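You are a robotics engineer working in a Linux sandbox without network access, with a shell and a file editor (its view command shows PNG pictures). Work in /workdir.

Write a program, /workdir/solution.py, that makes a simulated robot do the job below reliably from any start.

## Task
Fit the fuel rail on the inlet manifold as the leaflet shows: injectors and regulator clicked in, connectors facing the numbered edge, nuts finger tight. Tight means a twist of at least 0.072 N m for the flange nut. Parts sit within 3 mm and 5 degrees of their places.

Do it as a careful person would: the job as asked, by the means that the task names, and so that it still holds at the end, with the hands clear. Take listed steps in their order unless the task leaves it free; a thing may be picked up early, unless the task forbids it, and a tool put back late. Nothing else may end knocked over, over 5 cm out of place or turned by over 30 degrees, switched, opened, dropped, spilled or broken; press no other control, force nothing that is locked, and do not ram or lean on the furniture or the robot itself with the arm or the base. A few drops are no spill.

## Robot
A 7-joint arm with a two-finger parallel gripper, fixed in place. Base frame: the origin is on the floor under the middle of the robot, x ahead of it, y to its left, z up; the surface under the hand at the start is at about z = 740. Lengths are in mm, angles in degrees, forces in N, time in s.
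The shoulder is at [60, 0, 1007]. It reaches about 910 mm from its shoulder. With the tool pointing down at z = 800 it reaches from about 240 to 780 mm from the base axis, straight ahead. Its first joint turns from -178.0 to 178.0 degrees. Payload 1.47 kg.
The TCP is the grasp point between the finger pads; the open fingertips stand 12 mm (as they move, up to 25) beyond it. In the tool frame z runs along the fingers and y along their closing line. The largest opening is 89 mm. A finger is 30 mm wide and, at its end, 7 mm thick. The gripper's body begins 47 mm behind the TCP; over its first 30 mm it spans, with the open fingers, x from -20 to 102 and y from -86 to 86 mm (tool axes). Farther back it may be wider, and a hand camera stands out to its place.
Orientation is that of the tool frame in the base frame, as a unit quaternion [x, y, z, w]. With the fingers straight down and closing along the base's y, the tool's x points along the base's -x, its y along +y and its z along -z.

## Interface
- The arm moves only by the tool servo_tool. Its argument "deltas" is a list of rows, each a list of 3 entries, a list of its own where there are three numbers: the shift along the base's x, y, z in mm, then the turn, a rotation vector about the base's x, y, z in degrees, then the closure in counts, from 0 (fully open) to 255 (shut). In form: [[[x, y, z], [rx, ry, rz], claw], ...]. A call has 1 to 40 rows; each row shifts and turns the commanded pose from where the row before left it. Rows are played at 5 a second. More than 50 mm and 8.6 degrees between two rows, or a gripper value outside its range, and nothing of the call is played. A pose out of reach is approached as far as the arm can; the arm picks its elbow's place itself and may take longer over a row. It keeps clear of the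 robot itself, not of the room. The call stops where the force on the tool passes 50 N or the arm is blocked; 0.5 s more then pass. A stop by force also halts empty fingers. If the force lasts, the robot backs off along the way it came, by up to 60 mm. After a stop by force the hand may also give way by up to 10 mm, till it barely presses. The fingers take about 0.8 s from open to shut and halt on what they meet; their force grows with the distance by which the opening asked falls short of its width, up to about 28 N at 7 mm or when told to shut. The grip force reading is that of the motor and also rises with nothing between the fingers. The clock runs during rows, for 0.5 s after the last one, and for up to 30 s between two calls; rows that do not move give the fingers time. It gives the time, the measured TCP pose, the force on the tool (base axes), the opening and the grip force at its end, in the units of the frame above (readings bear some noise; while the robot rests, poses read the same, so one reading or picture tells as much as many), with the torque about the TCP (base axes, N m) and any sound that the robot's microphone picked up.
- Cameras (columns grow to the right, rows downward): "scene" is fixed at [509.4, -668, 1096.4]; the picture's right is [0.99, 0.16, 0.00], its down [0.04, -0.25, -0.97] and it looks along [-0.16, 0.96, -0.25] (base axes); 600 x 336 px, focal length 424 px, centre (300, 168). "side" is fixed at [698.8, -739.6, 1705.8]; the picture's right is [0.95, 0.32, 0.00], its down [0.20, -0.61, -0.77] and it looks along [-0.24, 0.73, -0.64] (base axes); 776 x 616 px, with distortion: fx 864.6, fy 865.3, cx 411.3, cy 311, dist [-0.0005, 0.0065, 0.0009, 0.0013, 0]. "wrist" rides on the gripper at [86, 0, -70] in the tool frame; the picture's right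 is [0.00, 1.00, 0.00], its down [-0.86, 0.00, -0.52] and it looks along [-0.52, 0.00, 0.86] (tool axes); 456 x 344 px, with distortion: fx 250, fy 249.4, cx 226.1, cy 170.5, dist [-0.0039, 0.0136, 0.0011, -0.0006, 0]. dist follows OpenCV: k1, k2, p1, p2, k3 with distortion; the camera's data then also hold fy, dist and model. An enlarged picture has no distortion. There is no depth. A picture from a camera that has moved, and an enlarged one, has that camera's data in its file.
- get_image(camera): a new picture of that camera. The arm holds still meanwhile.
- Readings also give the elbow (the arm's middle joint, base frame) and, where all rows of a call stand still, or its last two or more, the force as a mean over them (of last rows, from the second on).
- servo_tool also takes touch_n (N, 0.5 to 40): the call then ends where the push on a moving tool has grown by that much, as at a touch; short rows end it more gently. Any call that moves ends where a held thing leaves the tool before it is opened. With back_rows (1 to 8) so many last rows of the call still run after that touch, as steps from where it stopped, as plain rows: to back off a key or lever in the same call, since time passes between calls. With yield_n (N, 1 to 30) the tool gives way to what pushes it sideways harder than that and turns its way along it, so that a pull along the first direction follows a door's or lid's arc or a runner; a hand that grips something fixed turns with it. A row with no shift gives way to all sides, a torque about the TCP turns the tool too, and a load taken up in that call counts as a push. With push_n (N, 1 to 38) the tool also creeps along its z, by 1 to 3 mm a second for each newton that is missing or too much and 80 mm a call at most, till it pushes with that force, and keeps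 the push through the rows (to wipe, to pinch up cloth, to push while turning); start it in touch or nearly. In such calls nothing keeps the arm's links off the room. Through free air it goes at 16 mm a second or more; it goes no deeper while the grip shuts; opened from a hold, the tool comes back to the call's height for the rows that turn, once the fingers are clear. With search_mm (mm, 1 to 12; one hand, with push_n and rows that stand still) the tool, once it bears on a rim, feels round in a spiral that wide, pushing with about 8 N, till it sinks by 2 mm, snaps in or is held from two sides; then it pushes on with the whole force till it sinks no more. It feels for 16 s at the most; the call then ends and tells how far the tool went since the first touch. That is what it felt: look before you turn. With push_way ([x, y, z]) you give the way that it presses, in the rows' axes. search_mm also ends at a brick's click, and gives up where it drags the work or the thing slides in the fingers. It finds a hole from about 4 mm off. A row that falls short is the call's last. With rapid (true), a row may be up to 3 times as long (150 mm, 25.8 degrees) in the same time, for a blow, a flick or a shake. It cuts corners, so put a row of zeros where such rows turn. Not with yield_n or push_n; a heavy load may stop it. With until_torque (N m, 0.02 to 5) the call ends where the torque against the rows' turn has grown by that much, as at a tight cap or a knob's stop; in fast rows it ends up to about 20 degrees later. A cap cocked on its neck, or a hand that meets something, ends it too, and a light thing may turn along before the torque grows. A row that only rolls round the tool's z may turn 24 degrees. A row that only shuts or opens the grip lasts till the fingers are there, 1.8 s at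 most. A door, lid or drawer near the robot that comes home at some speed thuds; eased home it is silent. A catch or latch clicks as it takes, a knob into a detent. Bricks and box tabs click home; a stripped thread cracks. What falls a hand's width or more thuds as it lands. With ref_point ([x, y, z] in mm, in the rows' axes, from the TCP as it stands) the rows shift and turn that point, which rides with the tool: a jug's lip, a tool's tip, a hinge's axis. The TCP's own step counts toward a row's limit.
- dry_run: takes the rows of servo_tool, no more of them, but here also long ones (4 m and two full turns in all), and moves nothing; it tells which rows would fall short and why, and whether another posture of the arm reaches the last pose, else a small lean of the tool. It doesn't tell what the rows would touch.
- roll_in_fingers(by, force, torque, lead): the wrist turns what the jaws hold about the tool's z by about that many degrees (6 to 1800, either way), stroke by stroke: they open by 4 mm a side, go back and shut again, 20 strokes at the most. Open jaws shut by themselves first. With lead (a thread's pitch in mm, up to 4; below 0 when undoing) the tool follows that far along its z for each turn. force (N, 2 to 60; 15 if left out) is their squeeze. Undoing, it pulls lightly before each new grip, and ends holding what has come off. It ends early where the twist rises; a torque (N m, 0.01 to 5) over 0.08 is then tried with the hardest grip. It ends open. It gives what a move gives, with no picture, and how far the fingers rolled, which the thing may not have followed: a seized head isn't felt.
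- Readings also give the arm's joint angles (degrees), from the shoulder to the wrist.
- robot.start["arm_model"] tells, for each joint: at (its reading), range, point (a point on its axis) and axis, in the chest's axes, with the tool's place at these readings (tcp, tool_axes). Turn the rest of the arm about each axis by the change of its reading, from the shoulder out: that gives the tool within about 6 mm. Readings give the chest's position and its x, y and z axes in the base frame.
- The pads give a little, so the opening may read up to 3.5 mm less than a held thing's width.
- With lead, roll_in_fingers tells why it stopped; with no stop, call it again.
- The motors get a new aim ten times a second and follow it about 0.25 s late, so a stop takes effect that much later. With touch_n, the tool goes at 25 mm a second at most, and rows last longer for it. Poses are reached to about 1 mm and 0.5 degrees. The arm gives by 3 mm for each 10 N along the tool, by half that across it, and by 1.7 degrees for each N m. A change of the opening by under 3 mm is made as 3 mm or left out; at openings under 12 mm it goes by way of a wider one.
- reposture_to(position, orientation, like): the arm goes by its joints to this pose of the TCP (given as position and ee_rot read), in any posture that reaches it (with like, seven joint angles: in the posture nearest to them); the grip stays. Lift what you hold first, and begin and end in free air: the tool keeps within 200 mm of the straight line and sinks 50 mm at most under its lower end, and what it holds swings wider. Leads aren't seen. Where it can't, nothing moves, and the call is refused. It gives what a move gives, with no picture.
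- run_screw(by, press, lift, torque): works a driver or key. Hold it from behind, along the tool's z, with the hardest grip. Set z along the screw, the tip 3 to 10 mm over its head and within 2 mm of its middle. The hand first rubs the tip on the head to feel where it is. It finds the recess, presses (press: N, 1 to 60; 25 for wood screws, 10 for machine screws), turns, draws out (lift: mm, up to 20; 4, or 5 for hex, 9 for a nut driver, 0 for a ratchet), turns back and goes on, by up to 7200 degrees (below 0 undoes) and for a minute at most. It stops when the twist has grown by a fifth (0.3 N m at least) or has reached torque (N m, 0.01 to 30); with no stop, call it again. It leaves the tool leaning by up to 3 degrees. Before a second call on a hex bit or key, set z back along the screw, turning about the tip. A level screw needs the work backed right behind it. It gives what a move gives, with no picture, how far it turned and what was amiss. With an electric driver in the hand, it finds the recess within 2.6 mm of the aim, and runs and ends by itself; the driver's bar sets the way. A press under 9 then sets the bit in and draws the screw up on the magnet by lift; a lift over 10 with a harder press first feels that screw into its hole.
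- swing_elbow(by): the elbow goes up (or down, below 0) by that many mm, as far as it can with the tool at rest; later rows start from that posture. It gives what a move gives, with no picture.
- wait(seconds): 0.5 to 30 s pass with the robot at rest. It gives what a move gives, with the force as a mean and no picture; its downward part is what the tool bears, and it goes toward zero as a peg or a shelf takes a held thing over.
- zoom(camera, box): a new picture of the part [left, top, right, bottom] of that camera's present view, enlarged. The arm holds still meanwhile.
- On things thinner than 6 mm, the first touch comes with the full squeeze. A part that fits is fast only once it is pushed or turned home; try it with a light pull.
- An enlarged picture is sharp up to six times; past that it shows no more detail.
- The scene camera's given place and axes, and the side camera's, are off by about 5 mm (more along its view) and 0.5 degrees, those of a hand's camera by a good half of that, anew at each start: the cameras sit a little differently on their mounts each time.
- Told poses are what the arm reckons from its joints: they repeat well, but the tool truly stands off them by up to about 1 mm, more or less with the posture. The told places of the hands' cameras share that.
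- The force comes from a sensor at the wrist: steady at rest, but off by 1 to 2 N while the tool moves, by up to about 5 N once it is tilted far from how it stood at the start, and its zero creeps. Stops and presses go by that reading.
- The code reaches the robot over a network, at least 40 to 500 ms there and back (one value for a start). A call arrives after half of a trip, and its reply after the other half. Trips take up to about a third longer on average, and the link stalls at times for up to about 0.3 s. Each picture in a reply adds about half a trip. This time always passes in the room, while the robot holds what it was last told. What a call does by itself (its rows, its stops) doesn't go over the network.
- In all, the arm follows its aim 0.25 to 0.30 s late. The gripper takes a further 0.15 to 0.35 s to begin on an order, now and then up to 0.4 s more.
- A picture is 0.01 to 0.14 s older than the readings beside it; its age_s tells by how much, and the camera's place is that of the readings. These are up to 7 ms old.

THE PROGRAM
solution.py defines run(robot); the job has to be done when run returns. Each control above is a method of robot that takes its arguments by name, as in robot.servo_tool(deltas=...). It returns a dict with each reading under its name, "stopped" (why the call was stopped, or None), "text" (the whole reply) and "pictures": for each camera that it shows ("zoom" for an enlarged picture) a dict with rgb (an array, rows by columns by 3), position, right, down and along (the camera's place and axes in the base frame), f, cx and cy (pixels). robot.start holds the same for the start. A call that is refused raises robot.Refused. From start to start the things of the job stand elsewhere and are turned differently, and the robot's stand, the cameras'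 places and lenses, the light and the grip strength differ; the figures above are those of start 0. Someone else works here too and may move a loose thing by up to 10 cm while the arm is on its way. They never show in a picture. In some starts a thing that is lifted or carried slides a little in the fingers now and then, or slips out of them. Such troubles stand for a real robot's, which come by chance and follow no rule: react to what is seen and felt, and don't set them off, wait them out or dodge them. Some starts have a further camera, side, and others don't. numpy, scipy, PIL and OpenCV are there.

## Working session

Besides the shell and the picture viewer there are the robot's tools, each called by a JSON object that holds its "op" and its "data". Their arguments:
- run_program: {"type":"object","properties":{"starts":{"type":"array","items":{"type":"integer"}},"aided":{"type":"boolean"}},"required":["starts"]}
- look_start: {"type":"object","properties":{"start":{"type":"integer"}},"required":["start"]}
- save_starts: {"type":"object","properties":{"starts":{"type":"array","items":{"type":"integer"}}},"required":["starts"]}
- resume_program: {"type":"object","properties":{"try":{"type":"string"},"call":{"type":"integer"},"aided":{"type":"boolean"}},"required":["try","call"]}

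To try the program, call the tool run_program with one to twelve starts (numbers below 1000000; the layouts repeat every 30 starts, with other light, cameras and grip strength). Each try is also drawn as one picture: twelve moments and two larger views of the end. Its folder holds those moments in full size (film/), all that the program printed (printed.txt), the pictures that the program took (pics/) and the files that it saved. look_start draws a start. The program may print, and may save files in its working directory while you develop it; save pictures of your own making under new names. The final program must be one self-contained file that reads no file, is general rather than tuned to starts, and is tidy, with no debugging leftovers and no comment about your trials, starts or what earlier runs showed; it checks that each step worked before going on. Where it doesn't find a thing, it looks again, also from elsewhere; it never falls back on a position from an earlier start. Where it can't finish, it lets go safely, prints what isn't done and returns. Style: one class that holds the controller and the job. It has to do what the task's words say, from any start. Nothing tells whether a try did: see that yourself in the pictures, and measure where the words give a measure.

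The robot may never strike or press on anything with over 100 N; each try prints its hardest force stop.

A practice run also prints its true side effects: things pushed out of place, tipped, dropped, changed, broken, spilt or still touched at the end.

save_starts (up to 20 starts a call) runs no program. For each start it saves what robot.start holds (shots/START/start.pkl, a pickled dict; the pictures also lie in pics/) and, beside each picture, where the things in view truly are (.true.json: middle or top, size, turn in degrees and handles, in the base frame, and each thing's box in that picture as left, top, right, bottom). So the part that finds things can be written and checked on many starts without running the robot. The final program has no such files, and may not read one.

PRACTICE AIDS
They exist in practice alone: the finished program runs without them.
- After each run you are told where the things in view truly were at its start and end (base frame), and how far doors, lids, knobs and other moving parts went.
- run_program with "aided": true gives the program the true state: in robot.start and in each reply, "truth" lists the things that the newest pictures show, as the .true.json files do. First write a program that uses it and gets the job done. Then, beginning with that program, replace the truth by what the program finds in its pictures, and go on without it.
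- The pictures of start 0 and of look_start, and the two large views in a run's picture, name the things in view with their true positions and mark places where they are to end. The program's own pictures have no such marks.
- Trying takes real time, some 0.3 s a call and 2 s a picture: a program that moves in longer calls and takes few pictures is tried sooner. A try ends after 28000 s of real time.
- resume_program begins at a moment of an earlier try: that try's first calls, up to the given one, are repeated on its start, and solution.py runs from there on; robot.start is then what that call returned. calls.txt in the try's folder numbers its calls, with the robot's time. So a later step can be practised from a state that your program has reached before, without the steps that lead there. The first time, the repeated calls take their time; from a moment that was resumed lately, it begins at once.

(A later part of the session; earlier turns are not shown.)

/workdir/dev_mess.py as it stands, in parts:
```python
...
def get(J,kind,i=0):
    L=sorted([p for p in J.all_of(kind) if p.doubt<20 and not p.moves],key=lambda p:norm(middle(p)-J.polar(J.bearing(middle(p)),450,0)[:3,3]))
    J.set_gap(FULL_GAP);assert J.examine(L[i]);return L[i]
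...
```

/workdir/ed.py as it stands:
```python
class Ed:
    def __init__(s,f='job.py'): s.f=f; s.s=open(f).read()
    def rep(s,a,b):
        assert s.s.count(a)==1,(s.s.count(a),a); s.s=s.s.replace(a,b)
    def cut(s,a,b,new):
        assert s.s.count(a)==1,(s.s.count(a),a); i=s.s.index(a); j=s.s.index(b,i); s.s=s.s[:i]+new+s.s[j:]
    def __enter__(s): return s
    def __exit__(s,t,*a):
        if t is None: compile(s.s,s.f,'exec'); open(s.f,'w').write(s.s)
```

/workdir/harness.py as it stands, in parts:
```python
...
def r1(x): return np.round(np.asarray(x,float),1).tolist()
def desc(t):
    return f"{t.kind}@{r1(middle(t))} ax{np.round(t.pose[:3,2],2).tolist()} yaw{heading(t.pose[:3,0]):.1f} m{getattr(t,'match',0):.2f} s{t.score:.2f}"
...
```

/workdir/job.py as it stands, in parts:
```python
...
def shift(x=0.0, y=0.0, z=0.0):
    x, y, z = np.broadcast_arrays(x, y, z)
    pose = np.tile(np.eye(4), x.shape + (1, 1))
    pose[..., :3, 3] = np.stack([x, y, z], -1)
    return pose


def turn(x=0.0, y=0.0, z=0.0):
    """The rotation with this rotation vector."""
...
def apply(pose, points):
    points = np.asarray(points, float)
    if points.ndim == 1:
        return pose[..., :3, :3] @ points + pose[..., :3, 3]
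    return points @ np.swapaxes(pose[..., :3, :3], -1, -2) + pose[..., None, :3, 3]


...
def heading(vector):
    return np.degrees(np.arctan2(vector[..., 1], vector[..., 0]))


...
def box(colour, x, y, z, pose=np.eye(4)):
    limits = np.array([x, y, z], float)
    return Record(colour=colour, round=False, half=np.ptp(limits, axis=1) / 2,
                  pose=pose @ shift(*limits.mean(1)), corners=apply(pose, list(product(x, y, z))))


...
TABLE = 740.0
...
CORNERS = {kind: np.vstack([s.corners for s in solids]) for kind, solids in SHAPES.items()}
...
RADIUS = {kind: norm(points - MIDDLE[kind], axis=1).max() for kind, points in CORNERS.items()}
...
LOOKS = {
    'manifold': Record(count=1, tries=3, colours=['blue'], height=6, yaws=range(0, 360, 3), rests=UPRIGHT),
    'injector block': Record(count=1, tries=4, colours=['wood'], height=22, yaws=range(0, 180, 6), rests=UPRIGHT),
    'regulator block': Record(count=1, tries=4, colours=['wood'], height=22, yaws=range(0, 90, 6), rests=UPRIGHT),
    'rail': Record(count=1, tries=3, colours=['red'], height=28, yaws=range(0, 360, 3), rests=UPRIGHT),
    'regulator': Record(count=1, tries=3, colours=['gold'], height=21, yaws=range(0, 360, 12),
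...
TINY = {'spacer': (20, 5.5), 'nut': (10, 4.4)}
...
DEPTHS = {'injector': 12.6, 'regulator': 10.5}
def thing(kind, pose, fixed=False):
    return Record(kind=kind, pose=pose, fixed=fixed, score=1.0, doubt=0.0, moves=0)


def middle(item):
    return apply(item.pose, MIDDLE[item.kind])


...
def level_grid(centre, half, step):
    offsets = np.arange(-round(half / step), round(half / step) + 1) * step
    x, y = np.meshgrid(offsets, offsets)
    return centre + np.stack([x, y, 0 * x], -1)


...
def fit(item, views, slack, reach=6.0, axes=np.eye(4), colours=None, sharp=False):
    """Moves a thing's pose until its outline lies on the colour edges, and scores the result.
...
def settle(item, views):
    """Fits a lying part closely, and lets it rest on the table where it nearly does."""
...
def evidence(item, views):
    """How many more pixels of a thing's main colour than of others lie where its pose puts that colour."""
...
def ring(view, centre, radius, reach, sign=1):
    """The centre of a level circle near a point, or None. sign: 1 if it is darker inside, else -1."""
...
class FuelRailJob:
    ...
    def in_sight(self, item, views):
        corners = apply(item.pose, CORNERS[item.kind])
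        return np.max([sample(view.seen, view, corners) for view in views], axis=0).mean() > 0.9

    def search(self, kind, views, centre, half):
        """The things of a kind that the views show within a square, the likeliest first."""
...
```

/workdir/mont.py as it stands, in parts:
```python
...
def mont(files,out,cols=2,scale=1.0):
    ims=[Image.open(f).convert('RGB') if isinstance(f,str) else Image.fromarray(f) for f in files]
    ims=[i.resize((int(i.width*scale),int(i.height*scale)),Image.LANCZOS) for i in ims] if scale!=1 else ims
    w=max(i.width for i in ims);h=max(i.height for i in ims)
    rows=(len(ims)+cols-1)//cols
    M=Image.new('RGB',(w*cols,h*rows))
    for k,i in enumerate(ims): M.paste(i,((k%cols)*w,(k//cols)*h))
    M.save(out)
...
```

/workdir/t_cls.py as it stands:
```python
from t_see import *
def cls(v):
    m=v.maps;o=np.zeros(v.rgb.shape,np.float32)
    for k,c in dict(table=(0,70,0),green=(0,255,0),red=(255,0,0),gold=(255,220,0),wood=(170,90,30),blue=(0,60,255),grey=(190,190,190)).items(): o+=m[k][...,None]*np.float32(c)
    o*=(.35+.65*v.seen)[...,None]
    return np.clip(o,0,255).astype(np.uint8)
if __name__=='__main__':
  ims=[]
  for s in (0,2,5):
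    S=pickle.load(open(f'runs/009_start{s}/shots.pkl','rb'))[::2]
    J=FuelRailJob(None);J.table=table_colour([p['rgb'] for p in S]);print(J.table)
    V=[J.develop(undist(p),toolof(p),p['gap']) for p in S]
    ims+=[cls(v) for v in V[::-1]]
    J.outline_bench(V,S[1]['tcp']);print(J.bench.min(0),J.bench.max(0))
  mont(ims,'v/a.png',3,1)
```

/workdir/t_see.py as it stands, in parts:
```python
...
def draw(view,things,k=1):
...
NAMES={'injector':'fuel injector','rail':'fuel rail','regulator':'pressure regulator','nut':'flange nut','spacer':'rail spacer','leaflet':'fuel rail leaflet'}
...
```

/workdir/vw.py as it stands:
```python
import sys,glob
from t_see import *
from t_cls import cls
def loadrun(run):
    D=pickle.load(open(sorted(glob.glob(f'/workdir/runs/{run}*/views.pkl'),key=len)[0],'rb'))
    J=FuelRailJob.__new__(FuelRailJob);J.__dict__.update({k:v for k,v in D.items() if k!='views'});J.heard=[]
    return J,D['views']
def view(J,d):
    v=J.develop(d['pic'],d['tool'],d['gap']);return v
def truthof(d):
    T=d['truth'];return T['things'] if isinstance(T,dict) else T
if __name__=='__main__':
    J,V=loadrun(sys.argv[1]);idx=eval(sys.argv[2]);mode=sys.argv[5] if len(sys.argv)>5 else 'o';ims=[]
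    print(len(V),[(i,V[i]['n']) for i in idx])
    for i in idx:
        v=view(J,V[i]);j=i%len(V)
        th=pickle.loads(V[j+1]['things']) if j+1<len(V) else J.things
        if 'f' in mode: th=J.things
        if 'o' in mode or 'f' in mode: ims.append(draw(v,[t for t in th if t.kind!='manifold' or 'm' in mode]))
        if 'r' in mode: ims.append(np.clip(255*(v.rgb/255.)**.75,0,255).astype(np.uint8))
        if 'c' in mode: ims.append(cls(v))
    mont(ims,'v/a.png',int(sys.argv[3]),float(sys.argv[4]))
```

```bash
cd /workdir && for s in 0 3 7 12; do echo == $s; grep -v "^  \|^Traceback\|^$" runs/020_start$s/log.txt | sed "s/'name': //; s/'size.*'yaw'/yaw/; s/, 'box.*//" | cut -c1-190; done
```

```text
== 0
[3 4s] find_manifold manifold@[435.5, 362.6, 806.8] ax[-0.0, 0.0, 1.0] yaw-45.1 m0.48 s0.68
[15 33s] calibrate ([-0.9, -0.6, -1.2], [0.09, 0.05, -0.07], [403.2, 333.0, 740.1], -45.0)
[30 62s] survey inj1 reg0 rai2 reg5 inj1 inj1 inj1 inj1 nut2 spa1 nut1 spa3 nut476(24) nut456(26) spa194(27)
[37 81s] examine True spacer@[601.4, -80.5, 750.0] ax[0.0, 0.0, 1.0] yaw0.0 m0.00 s1.00 T[0.6, 0.5, 0.0] y108 t0
[37 81s] topple spacer residual 0.0 hover 29.00445060235404
[43 94s] take spacer gap 18.4 w 19 cost 2.9 z [-0.25, 0.07, -0.97] err [0.2, -0.5, 0.4]
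[48 110s] put_down [-0.3, 0.4, -3.0]
[55 120s] examine True nut@[525.3, 84.0, 745.0] ax[0.0, 0.0, 1.0] yaw0.0 m0.00 s1.00 T[0.7, 0.0, 0.0] y-58 t0
[55 120s] topple nut residual 98.00000000046674 hover 28.121892313004196
[62 137s] Traceback (most recent call last):
RuntimeError: the fingers missed the nut
[71 149s] examine False nut@[525.3, 84.0, 745.0] ax[0.0, 0.0, 1.0] yaw0.0 m0.00 s1.00 T[-23.3, 48.0, 0.0] y-53 t0
[71 149s] Traceback (most recent call last):
AssertionError
[80 165s] examine True rail@[345.2, 229.3, 761.6] ax[0.0, 0.0, 1.0] yaw-43.7 m0.77 s0.71 T[1.7, -0.9, 0.4] y-44 t0
[80 165s] topple rail residual 0.0 hover 4.139383938889637
[85 184s] take rail gap 22.7 w 22 cost 3.0 z [-0.36, 0.35, -0.87] err [-0.5, 0.4, 0.0]
[90 197s] put_down [-0.1, 0.0, -2.5]
[95 205s] examine True spacer@[594.5, 184.2, 750.0] ax[0.0, 0.0, 1.0] yaw0.0 m0.00 s1.00 T[0.5, -0.2, 0.0] y80 t0
[100 223s] take spacer gap 17.6 w 19 cost 6.0 z [0.0, 0.0, -1.0] err [-0.4, -0.1, -0.1]
[105 234s] put_down [0.0, 0.5, 1.8]
[110 244s] examine True injector@[219.2, 395.0, 750.5] ax[0.62, -0.78, 0.0] yaw38.3 m0.83 s0.92 T[0.8, -0.2, -0.4] y38 t90
[116 264s] take injector gap 37.5 w 37.4 cost 5.6 z [0.24, -0.28, -0.93] err [0.2, -0.4, 0.2]
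[121 277s] put_down [0.9, 0.5, -0.2]
[126 288s] examine True regulator@[498.0, 0.7, 760.9] ax[0.73, 0.68, 0.0] yaw132.7 m0.73 s0.71 T[1.0, 0.3, 0.1] y43 t90
[131 303s] take regulator gap 41.6 w 42 cost 2.9 z [-0.15, -0.02, -0.99] err [0.0, -0.3, 0.2]
[136 317s] put_down [0.9, 0.2, -1.0]
[154 348s] survey inj1 reg0 rai3 reg8 inj2 inj1 inj1 inj10 nut1 spa2 nut456(24) nut476(29) nut1(29) nut159(31) spa640(39)
[158 364s] DATA 35 {'fuel rail', 'centre': [457.0, 146.0, 762.0], yaw: -19.0, 'tilt': 0, 'foot_top_z': [740.0, 784.0]}
[164 373s] DATA 37 {'rail spacer', 'centre': [598.0, -105.0, 749.0], yaw: -27.0, 'tilt': 90, 'foot_top_z': [736.0, 761.0]}
[168 379s] DATA 39 {'rail spacer', 'centre': [571.0, 208.0, 758.0], yaw: 66.0, 'tilt': 0, 'foot_top_z': [748.0, 768.0]}
[172 388s] DATA 41 {'fuel injector', 'centre': [144.0, 563.0, 772.0], yaw: -8.0, 'tilt': 90, 'foot_top_z': [759.0, 784.0]}
[176 398s] DATA 43 {'pressure regulator', 'centre': [695.0, 156.0, 782.0], yaw: 15.0, 'tilt': 94, 'foot_top_z': [758.0, 805.0]}
[181 409s] DATA 45 {'flange nut', 'centre': [205.0, 299.0, 745.0], yaw: -171.0, 'tilt': 0, 'foot_top_z': [740.0, 750.0]}
[186 420s] DATA 47 {'flange nut', 'centre': [502.0, 132.0, 745.0], yaw: -53.0, 'tilt': 0, 'foot_top_z': [740.0, 750.0]}
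== 3
[3 5s] find_manifold manifold@[568.1, 149.9, 806.8] ax[0.0, 0.0, 1.0] yaw-90.2 m0.56 s0.77
[15 34s] calibrate ([-2.8, 0.9, 0.2], [-0.0, 0.25, -0.2], [521.1, 150.9, 740.0], -89.9)
[31 66s] survey inj2 reg1 rai1 reg4 inj1 inj0 inj0 inj0 spa2 spa2 nut2 nut1(2)
[36 84s] examine True spacer@[531.7, -238.7, 750.0] ax[0.0, 0.0, 1.0] yaw0.0 m0.00 s1.00 T[-0.7, -0.3, 0.0] y-145 t0
[36 84s] topple spacer residual 0.0 hover 29.00445060235404
[42 98s] take spacer gap 18.9 w 19 cost 2.9 z [-0.25, 0.07, -0.97] err [0.2, 0.1, 0.8]
[47 114s] put_down [0.4, -0.2, -3.9]
[52 121s] examine True nut@[378.1, -214.8, 745.0] ax[0.0, 0.0, 1.0] yaw0.0 m0.00 s1.00 T[-1.1, -0.2, 0.0] y62 t0
[52 121s] topple nut residual 98.00000000046674 hover 28.12189231300431
[57 137s] take nut gap 13.2 w 13.8 cost 12.0 z [-0.11, 0.06, -0.99] err [-0.5, -0.6, -0.8]
[62 153s] put_down [-0.7, -0.4, -3.3]
[68 164s] examine True nut@[307.6, 41.2, 745.0] ax[0.0, 0.0, 1.0] yaw0.0 m0.00 s1.00 T[-0.6, -0.2, 0.0] y21 t0
[68 164s] topple nut residual 7.942233772725288 hover 28.12189231420382
[74 180s] take nut gap 14.7 w 13.8 cost 16.7 z [-0.12, -0.03, -0.99] err [0.5, 0.4, 0.2]
[79 196s] put_down [-0.4, 0.4, -3.4]
[84 206s] examine True rail@[414.0, 124.6, 761.9] ax[0.0, 0.0, 1.0] yaw100.5 m0.76 s0.79 T[-0.2, 0.3, 0.1] y100 t0
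[84 206s] topple rail residual 15.0 hover 16.62213481068011
[89 223s] take rail gap 22.8 w 22 cost 2.6 z [0.09, -0.49, -0.87] err [-0.5, 0.1, -0.5]
[95 244s] put_down [0.1, -0.6, -6.7]
[100 254s] examine True spacer@[765.4, -117.8, 750.0] ax[0.0, 0.0, 1.0] yaw0.0 m0.00 s1.00 T[-0.4, -0.2, 0.0] y-178 t0
[105 270s] take spacer gap 18.9 w 19 cost 2.7 z [0.0, 0.0, -1.0] err [-0.4, 0.1, -0.4]
[111 291s] put_down [0.5, 0.9, 0.3]
[118 301s] examine True injector@[354.9, 476.6, 750.5] ax[0.91, -0.41, 0.0] yaw65.9 m0.90 s0.91 T[-0.0, -0.5, 0.3] y67 t90
[124 316s] take injector gap 37.5 w 37.4 cost 6.5 z [-0.12, 0.03, -0.99] err [0.7, 0.0, 0.0]
[129 332s] put_down [0.0, -0.2, -0.9]
[135 344s] examine True regulator@[371.6, -150.1, 761.0] ax[0.69, -0.73, -0.0] yaw44.0 m0.74 s0.70 T[-0.6, -0.9, 0.0] y-47 t90
[140 362s] take regulator gap 41.1 w 42 cost 1.8 z [-0.25, 0.28, -0.93] err [-0.5, -0.5, 0.3]
[145 377s] put_down [0.3, 0.2, -0.5]
[163 409s] survey inj2 reg1 rai27 reg7 inj1 inj1 inj0 inj13(40) spa0 nut2 spa148(1) nut542(45)
[167 424s] DATA 35 {'fuel rail', 'centre': [451.0, -139.0, 767.0], yaw: -49.0, 'tilt': 90, 'foot_top_z': [740.0, 794.0]}
[171 430s] DATA 37 {'rail spacer', 'centre': [488.0, -296.0, 750.0], yaw: 69.0, 'tilt': 0, 'foot_top_z': [740.0, 760.0]}
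[176 443s] DATA 39 {'rail spacer', 'centre': [501.0, 450.0, 772.0], yaw: -179.0, 'tilt': 0, 'foot_top_z': [762.0, 782.0]}
[180 451s] DATA 41 {'fuel injector', 'centre': [501.0, 157.0, 769.0], yaw: 126.0, 'tilt': 90, 'foot_top_z': [756.0, 781.0]}
[184 457s] DATA 43 {'pressure regulator', 'centre': [602.0, -181.0, 782.0], yaw: -20.0, 'tilt': 95, 'foot_top_z': [758.0, 806.0]}
[188 463s] DATA 45 {'flange nut', 'centre': [488.0, -407.0, 745.0], yaw: -57.0, 'tilt': 180, 'foot_top_z': [740.0, 750.0]}
[192 468s] DATA 47 {'flange nut', 'centre': [375.0, -395.0, 746.0], yaw: 148.0, 'tilt': 90, 'foot_top_z': [737.0, 756.0]}
== 7
[3 6s] find_manifold manifold@[569.0, -53.6, 806.8] ax[0.0, 0.0, 1.0] yaw-90.0 m0.56 s0.61
[15 35s] calibrate ([-2.1, 4.4, 4.6], [0.23, 0.2, 0.14], [520.7, -49.0, 740.1], -89.9)
[31 68s] survey inj1 reg1 rai2 reg4 inj1 inj1 inj1 inj1 nut2 nut0 spa1 spa1(24)
[36 87s] examine True spacer@[671.3, -291.1, 750.0] ax[0.0, 0.0, 1.0] yaw0.0 m0.00 s1.00 T[0.7, -0.9, 0.0] y34 t0
[36 87s] topple spacer residual 0.0 hover 29.004450602354154
[41 102s] take spacer gap 17.5 w 19 cost 3.3 z [-0.07, 0.25, -0.97] err [-0.1, -0.1, 0.6]
[46 121s] put_down [-0.5, 0.2, -3.4]
[51 129s] examine True nut@[435.5, -330.5, 745.0] ax[0.0, 0.0, 1.0] yaw0.0 m0.00 s1.00 T[-0.5, -0.5, 0.0] y-166 t0
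[51 129s] topple nut residual 98.00000000046674 hover 31.968209650563153
[56 143s] take nut gap 12.7 w 13.8 cost 12.3 z [-0.12, 0.0, -0.99] err [-0.6, -0.2, 0.1]
[61 162s] put_down [-0.1, 0.6, -1.5]
[67 172s] examine True nut@[550.4, -451.9, 745.0] ax[0.0, 0.0, 1.0] yaw0.0 m0.00 s1.00 T[0.6, -1.1, 0.0] y-37 t0
[67 172s] topple nut residual 7.942233772725288 hover 28.104506346617654
[72 186s] take nut gap 14.9 w 13.8 cost 9.8 z [0.0, 0.12, -0.99] err [-0.3, 0.5, 0.1]
[79 217s] put_down [0.0, -0.1, -3.3]
[84 228s] examine True rail@[441.4, -57.3, 761.3] ax[0.0, 0.0, 1.0] yaw-100.2 m0.79 s0.74 T[-0.3, -1.9, 0.7] y-100 t0
[84 228s] topple rail residual 15.0 hover 16.62213481067988
[89 249s] take rail gap 22.8 w 22 cost 3.1 z [0.09, 0.49, -0.87] err [0.2, -0.6, 0.2]
[94 266s] put_down [-0.3, 0.1, -6.8]
[95 268s] Traceback (most recent call last):
IndexError: list index out of range
[106 288s] examine True injector@[388.6, 359.1, 750.5] ax[-0.93, 0.37, 0.0] yaw-111.5 m0.78 s0.90 T[0.2, 0.0, 0.0] y-111 t90
[112 305s] take injector gap 37.2 w 37.4 cost 9.5 z [-0.44, 0.24, -0.86] err [0.4, -0.1, 0.1]
[117 320s] put_down [0.5, 0.3, -1.0]
[122 331s] examine True regulator@[475.6, -324.4, 761.0] ax[0.88, 0.47, -0.0] yaw-61.7 m0.74 s0.68 T[0.4, -0.6, 0.0] y28 t90
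[128 351s] take regulator gap 41.5 w 42 cost 2.4 z [-0.04, 0.07, -1.0] err [-0.3, -0.8, 0.4]
[133 366s] put_down [0.6, -0.4, -0.6]
[149 397s] survey inj1 reg0 rai3 reg5 inj1 inj1 inj1 inj3 nut0 nut2 spa2 spa1(17)
[153 413s] DATA 33 {'fuel rail', 'centre': [386.0, -39.0, 762.0], yaw: -69.0, 'tilt': 0, 'foot_top_z': [740.0, 784.0]}
[158 422s] DATA 35 {'rail spacer', 'centre': [383.0, -389.0, 749.0], yaw: 25.0, 'tilt': 90, 'foot_top_z': [736.0, 761.0]}
[163 431s] DATA 37 {'rail spacer', 'centre': [668.0, -240.0, 750.0], yaw: -82.0, 'tilt': 0, 'foot_top_z': [740.0, 760.0]}
[167 438s] DATA 39 {'fuel injector', 'centre': [480.0, -50.0, 755.0], yaw: 175.0, 'tilt': 90, 'foot_top_z': [738.0, 773.0]}
[171 448s] DATA 41 {'pressure regulator', 'centre': [602.0, -382.0, 782.0], yaw: -59.0, 'tilt': 94, 'foot_top_z': [758.0, 806.0]}
[175 455s] DATA 43 {'flange nut', 'centre': [372.0, -489.0, 745.0], yaw: -179.0, 'tilt': 180, 'foot_top_z': [740.0, 750.0]}
[181 471s] DATA 45 {'flange nut', 'centre': [420.0, 455.0, 745.0], yaw: -65.0, 'tilt': 180, 'foot_top_z': [740.0, 750.0]}
== 12
[5 8s] find_manifold manifold@[515.6, -48.0, 806.7] ax[-0.0, 0.0, 1.0] yaw-89.7 m0.55 s0.82
[19 36s] calibrate ([2.9, -1.5, -3.0], [-0.15, -0.17, 0.29], [470.7, -49.4, 740.0], -90.0)
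[35 63s] survey inj1 reg1 rai3 reg4 inj1 inj2 inj1 inj6 nut0 nut1 spa1 spa2(9)
[41 82s] examine True spacer@[419.0, -110.8, 750.0] ax[0.0, 0.0, 1.0] yaw0.0 m0.00 s1.00 T[-0.0, -0.2, 0.0] y43 t0
[41 82s] topple spacer residual 0.057082725411632396 hover 87.72458008864191
[46 97s] take spacer gap 17.9 w 19 cost 10.8 z [-0.25, -0.07, -0.97] err [-0.6, 0.5, 1.0]
[50 114s]    !  thud [] [328.2, -436.2, 829.8] F [0.7, 0.1, -0.3] gap 32.9
[51 115s] put_down [0.2, 0.6, -3.3]
[57 124s] examine True nut@[312.9, -345.0, 745.0] ax[0.0, 0.0, 1.0] yaw0.0 m0.00 s1.00 T[0.1, -0.0, 0.0] y155 t0
[57 124s] topple nut residual 98.00000000046674 hover 28.12189231300431
[61 133s] Traceback (most recent call last):
RuntimeError: the fingers met something beside the part
[70 144s] examine True nut@[313.0, -345.0, 745.0] ax[0.0, 0.0, 1.0] yaw0.0 m0.00 s1.00 T[-0.0, 0.0, 0.0] y155 t0
[70 144s] topple nut residual 7.942233772725288 hover 28.121892314203933
[74 152s] Traceback (most recent call last):
RuntimeError: the fingers met something beside the part
[84 170s] examine True rail@[335.8, -31.1, 761.5] ax[0.0, 0.0, 1.0] yaw-89.2 m0.77 s0.80 T[0.1, -2.1, 0.5] y-89 t0
[84 170s] topple rail residual 0.0 hover 4.139383938889637
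[89 185s] take rail gap 23.2 w 22 cost 5.2 z [-0.01, 0.5, -0.87] err [0.8, 0.3, 1.1]
[94 199s] put_down [0.1, -0.2, -3.9]
[96 205s]    posture [40.0, -3.8, -67.7, 138.7, -23.5, 50.2, 125.3] [-28.0, -1.6, -0.0, 139.1, -19.1, 49.0, 122.0]
[100 208s] examine True spacer@[285.7, -238.9, 750.0] ax[0.0, 0.0, 1.0] yaw0.0 m0.00 s1.00 T[0.3, -0.1, 0.0] y129 t0
[105 220s] take spacer gap 18.9 w 19 cost 9.4 z [-0.22, -0.13, -0.97] err [1.8, 0.3, 0.3]
[110 233s] put_down [0.4, -0.3, 1.9]
[115 244s] examine True injector@[359.0, 373.2, 750.5] ax[-0.37, -0.93, 0.0] yaw-21.5 m0.80 s0.91 T[-0.1, -0.4, 0.3] y-21 t90
[121 256s] take injector gap 66.7 w 67 cost 13.1 z [-0.35, 0.14, -0.93] err [1.1, -0.3, 0.9]
[126 268s] put_down [0.6, 0.5, -0.2]
[133 282s] examine True regulator@[442.1, -334.6, 761.0] ax[-0.56, -0.83, -0.0] yaw-33.8 m0.72 s0.67 T[-0.1, -0.4, 0.0] y-124 t90
[139 300s] take regulator gap 41.2 w 42 cost 4.8 z [0.25, 0.28, -0.93] err [0.1, -0.5, 0.3]
[144 314s] put_down [-0.1, -0.3, -0.5]
[161 340s] survey inj1 reg374(40) rai2 reg6(40) inj1 inj2 inj6 inj5(40) nut1 nut0 spa3 nut986(47)
[166 356s] DATA 36 {'fuel rail', 'centre': [364.0, -349.0, 762.0], yaw: -80.0, 'tilt': 0, 'foot_top_z': [740.0, 784.0]}
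[170 361s] DATA 38 {'rail spacer', 'centre': [501.0, -256.0, 758.0], yaw: -170.0, 'tilt': 0, 'foot_top_z': [748.0, 768.0]}
[174 366s] DATA 40 {'rail spacer', 'centre': [302.0, -366.0, 749.0], yaw: 21.0, 'tilt': 90, 'foot_top_z': [736.0, 761.0]}
[180 377s] DATA 42 {'fuel injector', 'centre': [461.0, 297.0, 772.0], yaw: 39.0, 'tilt': 90, 'foot_top_z': [759.0, 784.0]}
[184 386s] DATA 44 {'pressure regulator', 'centre': [526.0, -336.0, 782.0], yaw: -74.0, 'tilt': 97, 'foot_top_z': [755.0, 808.0]}
[188 391s] DATA 46 {'flange nut', 'centre': [313.0, -345.0, 745.0], yaw: 155.0, 'tilt': 0, 'foot_top_z': [740.0, 750.0]}
[192 396s] DATA 48 {'flange nut', 'centre': [577.0, -419.0, 745.0], yaw: -69.0, 'tilt': 0, 'foot_top_z': [740.0, 750.0]}
```

```bash
cd /workdir && cat > t_mess.py <<'E'
from vw import *
import re
def data(run):
    J,V=loadrun(run)
    for i,t in re.findall(r'DATA (\d+) (.*)',open(f'runs/{run}/log.txt').read()):
        yield J,[V[int(i)],V[int(i)+1]],eval(t)
RUNS=['020_start0','020_start3','020_start7','020_start12']
if __name__=='__main__':
    ims=[]
    for run in RUNS:
        for J,D,t in data(run):
            if t['name'] in('flange nut','rail spacer') and (t['tilt'] or t['centre'][2]>752) or t['name']=='flange nut' and run[-2:]=='t0':
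                ims+=[np.clip(255*(d['pic']['rgb']/255.)**.75,0,255).astype(np.uint8)[43:-43,100:-100] for d in D]
    print(len(ims));mont(ims,'v/a.png',8,.7)
E
python3 t_mess.py
```

```text
24
```

View /workdir/v/a.png

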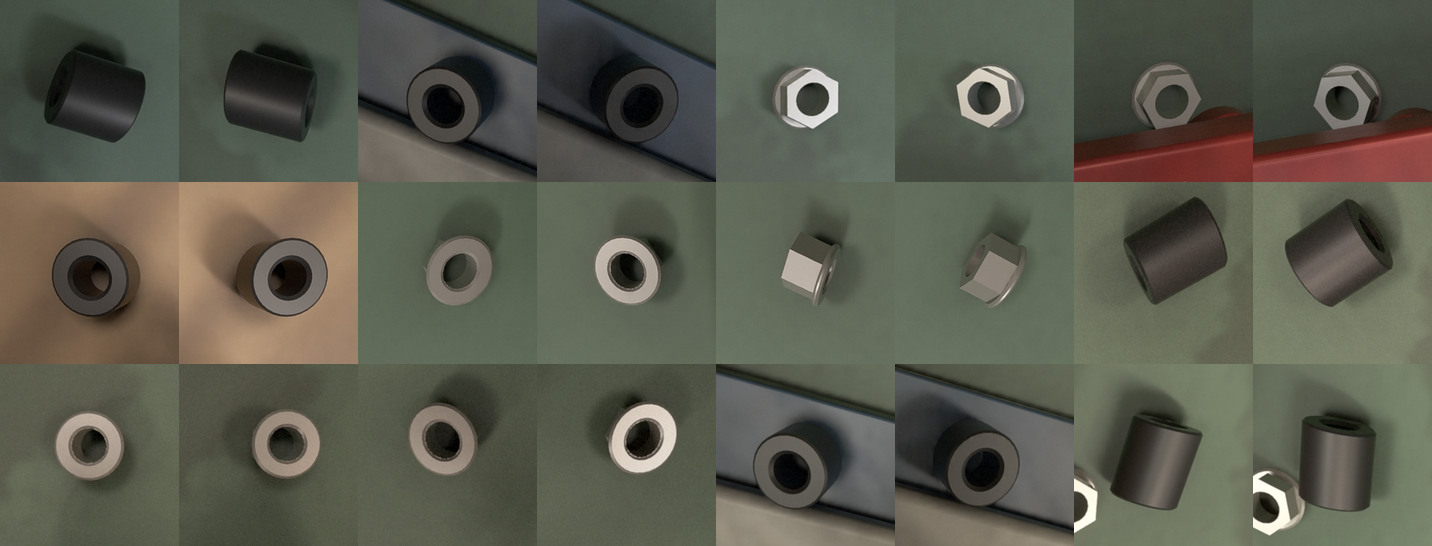

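```bash
cd /workdir && cat > t_mess2.py <<'E'
from t_mess import *
from harness import desc,r1
import job
LOOKS['spacer']=Record(count=1,tries=2,colours=['grey'],height=10,yaws=range(0,180,10),rests=[turn(y=90)])
LOOKS['nut']=Record(count=1,tries=2,colours=['grey'],height=8,yaws=range(0,360,10),rests=[turn(y=98)])
ims=[]
for run in RUNS:
    for J,D,t in data(run):
        if t['name'] not in('flange nut','rail spacer'): continue
        W=[view(J,d) for d in D];c=np.array(t['centre']);o=[]
        if t['name']=='flange nut' and t['tilt']!=90:
            m=[ring(v,np.array([*c[:2],750]),4.4,13) for v in W]
            if all(x is not None for x in m):
                for r in(7.6,8.2):
                  R=[ring(v,x,r,1,-1) for v,x in zip(W,m)]
                  o.append([None if y is None else round(norm(x-y),1) for x,y in zip(m,R)])
                for P in (shift(*np.mean(m,0)[:2],740),shift(*np.mean(m,0))@turn(x=180)):
                    it=fit(thing('nut',P),W,(1,1,.5,.01,.01,.01),2.5,colours=['grey'],sharp=True);o.append((round(it.score,2),round(evidence(it,W))))
            print(run,t['name'],t['tilt'],o)
        if t['tilt']==90:
            J.things=[x for x in J.things if x.kind not in TINY]
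            for kind in TINY:
                F=J.search(kind,W,c+[2,-3,0],RADIUS[kind]+25)
                for f in F[:1]:
                    fit(f,W,(5,5,.5,1,1,20),2.5,sharp=True)
                    print(run,t['name'],t['yaw'],'->',desc(f),r1(middle(f)-c),round(heading(f.pose[:3,2])),round(evidence(f,W)))
                    ims+=[draw(v,[f])[43:-43,100:-100] for v in W]
mont(ims,'v/a.png',8,.7)
E
python3 t_mess2.py
```

```text
020_start0 rail spacer -27.0 -> spacer@[597.8, -104.9, 748.2] ax[0.47, 0.88, 0.02] yaw63.8 m0.66 s0.42 [-0.2, 0.1, -0.8] 62 10182
020_start0 rail spacer -27.0 -> nut@[595.5, -105.7, 748.1] ax[0.27, 0.95, -0.13] yaw-105.9 m0.59 s0.28 [-2.5, -0.7, -0.9] 74 7021
020_start0 flange nut 0 [[None, None], [None, None], (0.59, 6916), (0.42, 6667)]
020_start0 flange nut 0 [[None, None], [np.float64(2.3), None], (0.52, 5672), (0.3, 5297)]
020_start3 flange nut 180 [[np.float64(0.2), np.float64(0.1)], [np.float64(0.2), np.float64(0.1)], (0.37, 5580), (0.72, 6835)]
020_start3 flange nut 148.0 -> spacer@[377.2, -398.7, 749.2] ax[-0.86, 0.51, 0.0] yaw-148.0 m0.39 s0.11 [2.2, -3.7, 3.2] 149 161
020_start3 flange nut 148.0 -> nut@[376.3, -394.6, 747.7] ax[0.52, 0.84, -0.12] yaw-121.7 m0.73 s0.38 [1.3, 0.4, 1.7] 58 5300
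020_start7 rail spacer 25.0 -> spacer@[383.3, -388.4, 748.9] ax[-0.44, 0.9, -0.03] yaw-62.3 m0.69 s0.40 [0.3, 0.6, -0.1] 116 13267
020_start7 rail spacer 25.0 -> nut@[380.2, -387.5, 747.8] ax[0.27, -0.95, -0.14] yaw106.2 m0.50 s0.20 [-2.8, 1.5, -1.2] -74 7613
020_start7 flange nut 180 [[np.float64(0.1), np.float64(0.2)], [np.float64(0.1), np.float64(0.2)], (0.22, 6220), (0.5, 7620)]
020_start7 flange nut 180 [[np.float64(0.3), np.float64(0.0)], [np.float64(0.3), np.float64(0.0)], (0.27, 5936), (0.55, 7545)]
020_start12 rail spacer 21.0 -> spacer@[298.6, -367.5, 749.5] ax[-0.57, 0.82, 0.02] yaw124.3 m0.59 s0.24 [-3.4, -1.5, 0.5] 125 9603
020_start12 rail spacer 21.0 -> nut@[300.1, -367.7, 747.9] ax[0.95, 0.28, -0.14] yaw-163.6 m0.54 s0.17 [-1.9, -1.7, -1.1] 17 7145
020_start12 flange nut 0 [[None, None], [None, None], (0.4, 6826), (0.28, 6586)]
020_start12 flange nut 0 [[None, None], [None, None], (0.46, 5168), (0.28, 4897)]
```

View /workdir/v/a.png

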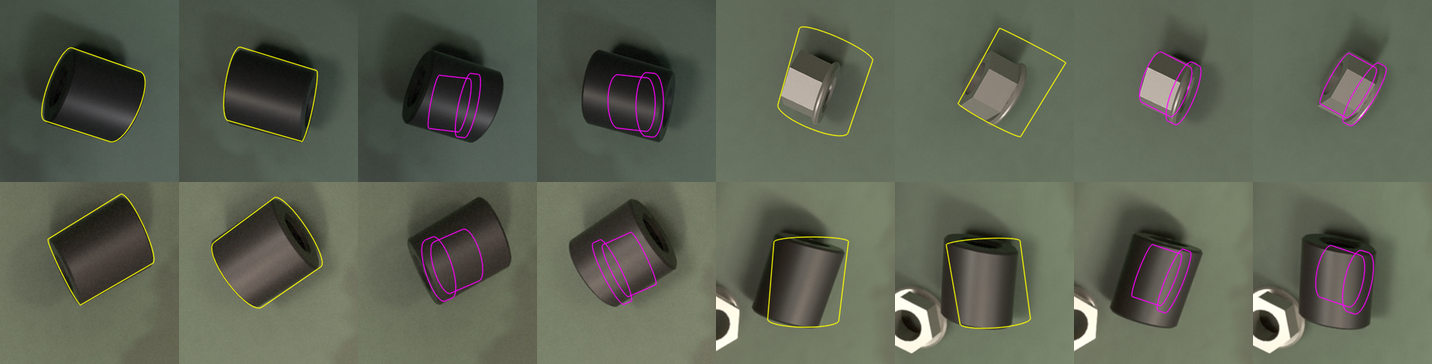

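```bash
cd /workdir && python3 - <<'E'
from ed import Ed
with Ed() as e:
    e.rep('''    def search(self, kind, views, centre, half):
        """The things of a kind that the views show within a square, the likeliest first."""
        look = LOOKS[kind]
''','''    def search(self, kind, views, centre, half, floor=TABLE):
        """The things of a kind that the views show within a square, the likeliest first."""
        look = LOOKS[kind]
        rests = look.rests + (FALLS.get(kind, []) if half < 400 else [])
''')
    e.rep("grid = level_grid(np.array([centre[0], centre[1], TABLE + look.height]), half, step)","grid = level_grid(np.array([centre[0], centre[1], floor + look.height]), half, step)")
    e.rep("for rest in look.rests for yaw in look.yaws]","for rest in rests for yaw in look.yaws]")
    e.rep("len(look.rests)):","len(rests)):")
    e.rep('''rests=[turn(y=90) @ turn(z=-roll) for roll in (0, 55, 90, 125, 180)] + [turn(x=62)])}
''','''rests=[turn(y=90) @ turn(z=-roll) for roll in (0, 55, 90, 125, 180)] + [turn(x=62)]),
    'spacer': Record(count=2, tries=2, colours=['grey'], height=10, yaws=range(0, 90, 10),
                     rests=[turn(z=yaw) @ turn(y=90) for yaw in (0, 90)]),
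    'nut': Record(count=2, tries=2, colours=['grey'], height=8, yaws=range(0, 90, 10),
                  rests=[turn(z=yaw) @ turn(y=98) for yaw in (0, 90, 180, 270)])}
FALLS = {'rail': [turn(x=90), turn(x=180)]}  # further rests, tried only in close views
''')
    e.rep("        for kind in list(LOOKS)[1:]:\n","        for kind in ('injector block', 'regulator block', 'rail', 'regulator', 'injector'):\n")
    e.rep("box('blue', (-222, 222), (-33, 101), (0, 6)), box('cast', (-193, 193), (-19, 72), (6, 20)),","box('blue', (-222, 222), (-33, 101), (0, 8)), box('cast', (-193, 193), (-19, 72), (8, 20)),")
    e.rep("colours=['blue'], height=6,","colours=['blue'], height=8,")
E
cat > t_mess3.py <<'E'
from t_mess import *
from harness import desc,r1
ims=[]
for run in RUNS:
    for J,D,t in data(run):
        kind={v:k for k,v in NAMES.items()}[t['name']]
        if kind in TINY and t['tilt']!=90: continue
        W=[view(J,d) for d in D];c=np.array(t['centre']);best=[]
        for floor in ((0,11,22) if kind in DEPTHS else (0,)):
            t0=time.time();F=[f for f in J.search(kind,W,c+[2,-3,0],RADIUS[kind]+25,TABLE+floor) if norm((middle(f)-c)[:2])<30]
            for f in F[:1]:
                s0=f.score
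                if kind in DEPTHS: settle(f,W)
                print(run,floor,t['yaw'],t['tilt'],desc(f),f'{s0:.2f}',r1(apply(f.pose,(CORNERS[kind].min(0)+CORNERS[kind].max(0))/2)-c),round(evidence(f,W)),J.in_sight(f,W),f'{time.time()-t0:.0f}s');best.append(f)
        if best: ims+=[draw(W[0],[max(best,key=lambda f:evidence(f,W))])]
mont(ims,'v/a.png',6,.55)
E
python3 t_mess3.py
```

```text
020_start0 0 -19.0 0 rail@[449.7, 131.4, 762.0] ax[-0.0, -0.0, 1.0] yaw-18.7 m0.71 s0.90 0.90 [-2.1, 0.7, 0.0] 16027 False 1s
020_start0 0 -27.0 90 spacer@[598.4, -104.9, 749.5] ax[0.45, 0.89, 0.0] yaw63.3 m0.66 s0.35 0.35 [0.4, 0.1, 0.5] 10026 True 0s
020_start0 0 -8.0 90 injector@[151.8, 561.6, 774.5] ax[-0.12, -0.99, -0.0] yaw-7.0 m0.50 s0.88 0.62 [0.2, -0.5, 1.7] 9368 True 1s
020_start0 11 -8.0 90 injector@[151.8, 561.6, 774.5] ax[-0.12, -0.99, -0.0] yaw-7.0 m0.63 s0.88 0.80 [0.2, -0.5, 1.7] 9368 True 1s
020_start0 22 -8.0 90 injector@[151.8, 561.6, 774.5] ax[-0.12, -0.99, -0.0] yaw-7.0 m0.81 s0.88 0.79 [0.2, -0.5, 1.7] 9369 True 1s
020_start0 0 15.0 94 regulator@[693.8, 156.5, 781.8] ax[0.97, 0.23, -0.12] yaw127.0 m0.54 s0.72 0.61 [-1.2, 0.5, -0.2] 17198 True 0s
020_start0 11 15.0 94 regulator@[693.8, 156.5, 781.8] ax[0.97, 0.23, -0.12] yaw-160.3 m0.62 s0.71 0.67 [-1.2, 0.5, -0.2] 17221 True 0s
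020_start0 22 15.0 94 regulator@[693.8, 156.5, 781.9] ax[0.97, 0.22, -0.12] yaw160.3 m0.81 s0.71 0.67 [-1.2, 0.5, -0.1] 17203 True 0s
020_start3 0 -49.0 90 rail@[450.7, -137.1, 751.0] ax[-0.76, -0.65, 0.0] yaw-49.2 m0.64 s0.75 0.75 [-0.3, 1.9, 0.1] 11770 False 1s
020_start3 0 126.0 90 injector@[506.0, 150.9, 771.0] ax[0.81, 0.59, -0.0] yaw-53.9 m0.59 s0.83 0.69 [1.0, -0.5, 5.3] 11538 True 1s
020_start3 11 126.0 90 injector@[506.0, 150.9, 771.0] ax[0.81, 0.59, -0.0] yaw-54.0 m0.75 s0.83 0.76 [1.0, -0.5, 5.3] 11542 True 1s
020_start3 22 126.0 90 injector@[506.0, 150.9, 771.0] ax[0.81, 0.59, -0.0] yaw-54.0 m0.91 s0.83 0.76 [1.0, -0.5, 5.3] 11542 True 1s
020_start3 0 -20.0 95 regulator@[601.9, -180.0, 781.5] ax[0.94, -0.3, -0.14] yaw147.8 m0.54 s0.72 0.65 [-0.1, 1.0, -0.5] 17309 True 0s
020_start3 11 -20.0 95 regulator@[601.9, -180.0, 781.6] ax[0.94, -0.3, -0.13] yaw156.3 m0.64 s0.71 0.68 [-0.1, 1.0, -0.4] 17325 True 0s
020_start3 22 -20.0 95 regulator@[602.0, -180.0, 781.5] ax[0.94, -0.3, -0.13] yaw152.3 m0.75 s0.72 0.67 [-0.0, 1.0, -0.5] 17323 True 0s
020_start3 0 148.0 90 nut@[376.1, -394.5, 747.7] ax[0.51, 0.85, -0.14] yaw-120.8 m0.73 s0.53 0.53 [1.1, 0.5, 1.7] 5291 True 0s
020_start7 0 -69.0 0 rail@[369.8, -42.5, 762.0] ax[0.0, 0.0, 1.0] yaw-68.9 m0.85 s0.91 0.91 [-1.2, 2.3, -0.0] 17712 True 1s
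020_start7 0 25.0 90 spacer@[383.5, -388.3, 749.5] ax[-0.45, 0.89, -0.0] yaw-65.2 m0.69 s0.43 0.43 [0.5, 0.7, 0.5] 13235 True 0s
020_start7 0 175.0 90 injector@[486.5, -50.4, 757.8] ax[0.09, 1.0, 0.0] yaw175.0 m0.67 s0.92 0.87 [-0.4, 0.2, -0.5] 10046 True 1s
020_start7 11 175.0 90 injector@[486.5, -50.4, 757.8] ax[0.09, 1.0, 0.0] yaw175.0 m0.79 s0.92 0.87 [-0.4, 0.2, -0.5] 10046 True 1s
020_start7 22 175.0 90 injector@[486.5, -50.4, 757.8] ax[0.09, 1.0, 0.0] yaw175.0 m0.68 s0.92 0.85 [-0.4, 0.2, -0.5] 10047 True 1s
020_start7 0 -59.0 94 regulator@[597.0, -377.1, 764.7] ax[0.05, -0.76, 0.65] yaw-93.4 m0.60 s0.55 0.29 [-5.0, 4.9, -17.3] 14695 True 0s
020_start7 11 -59.0 94 regulator@[601.1, -380.7, 781.7] ax[0.69, -0.71, -0.1] yaw132.3 m0.64 s0.74 0.67 [-0.9, 1.3, -0.3] 18913 True 0s
020_start7 22 -59.0 94 regulator@[601.1, -380.7, 781.7] ax[0.69, -0.71, -0.1] yaw154.0 m0.80 s0.75 0.67 [-0.9, 1.3, -0.3] 18916 True 0s
020_start12 0 -80.0 0 rail@[347.9, -350.1, 762.0] ax[0.0, -0.0, 1.0] yaw-79.5 m0.70 s0.89 0.89 [-0.3, 1.8, 0.0] 14006 False 1s
020_start12 0 21.0 90 spacer@[298.6, -367.8, 749.5] ax[-0.58, 0.81, -0.0] yaw-127.4 m0.59 s0.21 0.21 [-3.4, -1.8, 0.5] 9347 True 0s
020_start12 0 39.0 90 injector@[454.2, 292.5, 773.5] ax[0.63, -0.78, -0.0] yaw38.8 m0.54 s0.79 0.53 [-5.4, -3.4, -5.9] 8319 True 1s
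020_start12 11 39.0 90 injector@[454.1, 292.5, 773.6] ax[0.63, -0.78, -0.0] yaw-140.8 m0.71 s0.87 0.76 [-0.9, 0.3, 2.0] 10310 True 1s
020_start12 22 39.0 90 injector@[454.1, 292.5, 773.6] ax[0.63, -0.78, -0.0] yaw-140.8 m1.01 s0.87 0.76 [-0.9, 0.3, 2.0] 10310 True 1s
020_start12 0 -74.0 97 regulator@[525.5, -334.8, 780.5] ax[0.84, -0.5, -0.21] yaw-133.4 m0.52 s0.63 0.30 [-0.5, 1.2, -1.5] 15759 True 0s
020_start12 11 -74.0 97 regulator@[525.4, -335.2, 781.9] ax[0.83, -0.54, -0.14] yaw63.7 m0.61 s0.70 0.61 [-0.6, 0.8, -0.1] 16156 True 0s
020_start12 22 -74.0 97 regulator@[525.4, -335.2, 782.0] ax[0.83, -0.54, -0.15] yaw69.1 m0.77 s0.70 0.61 [-0.6, 0.8, -0.0] 16172 True 0s
```

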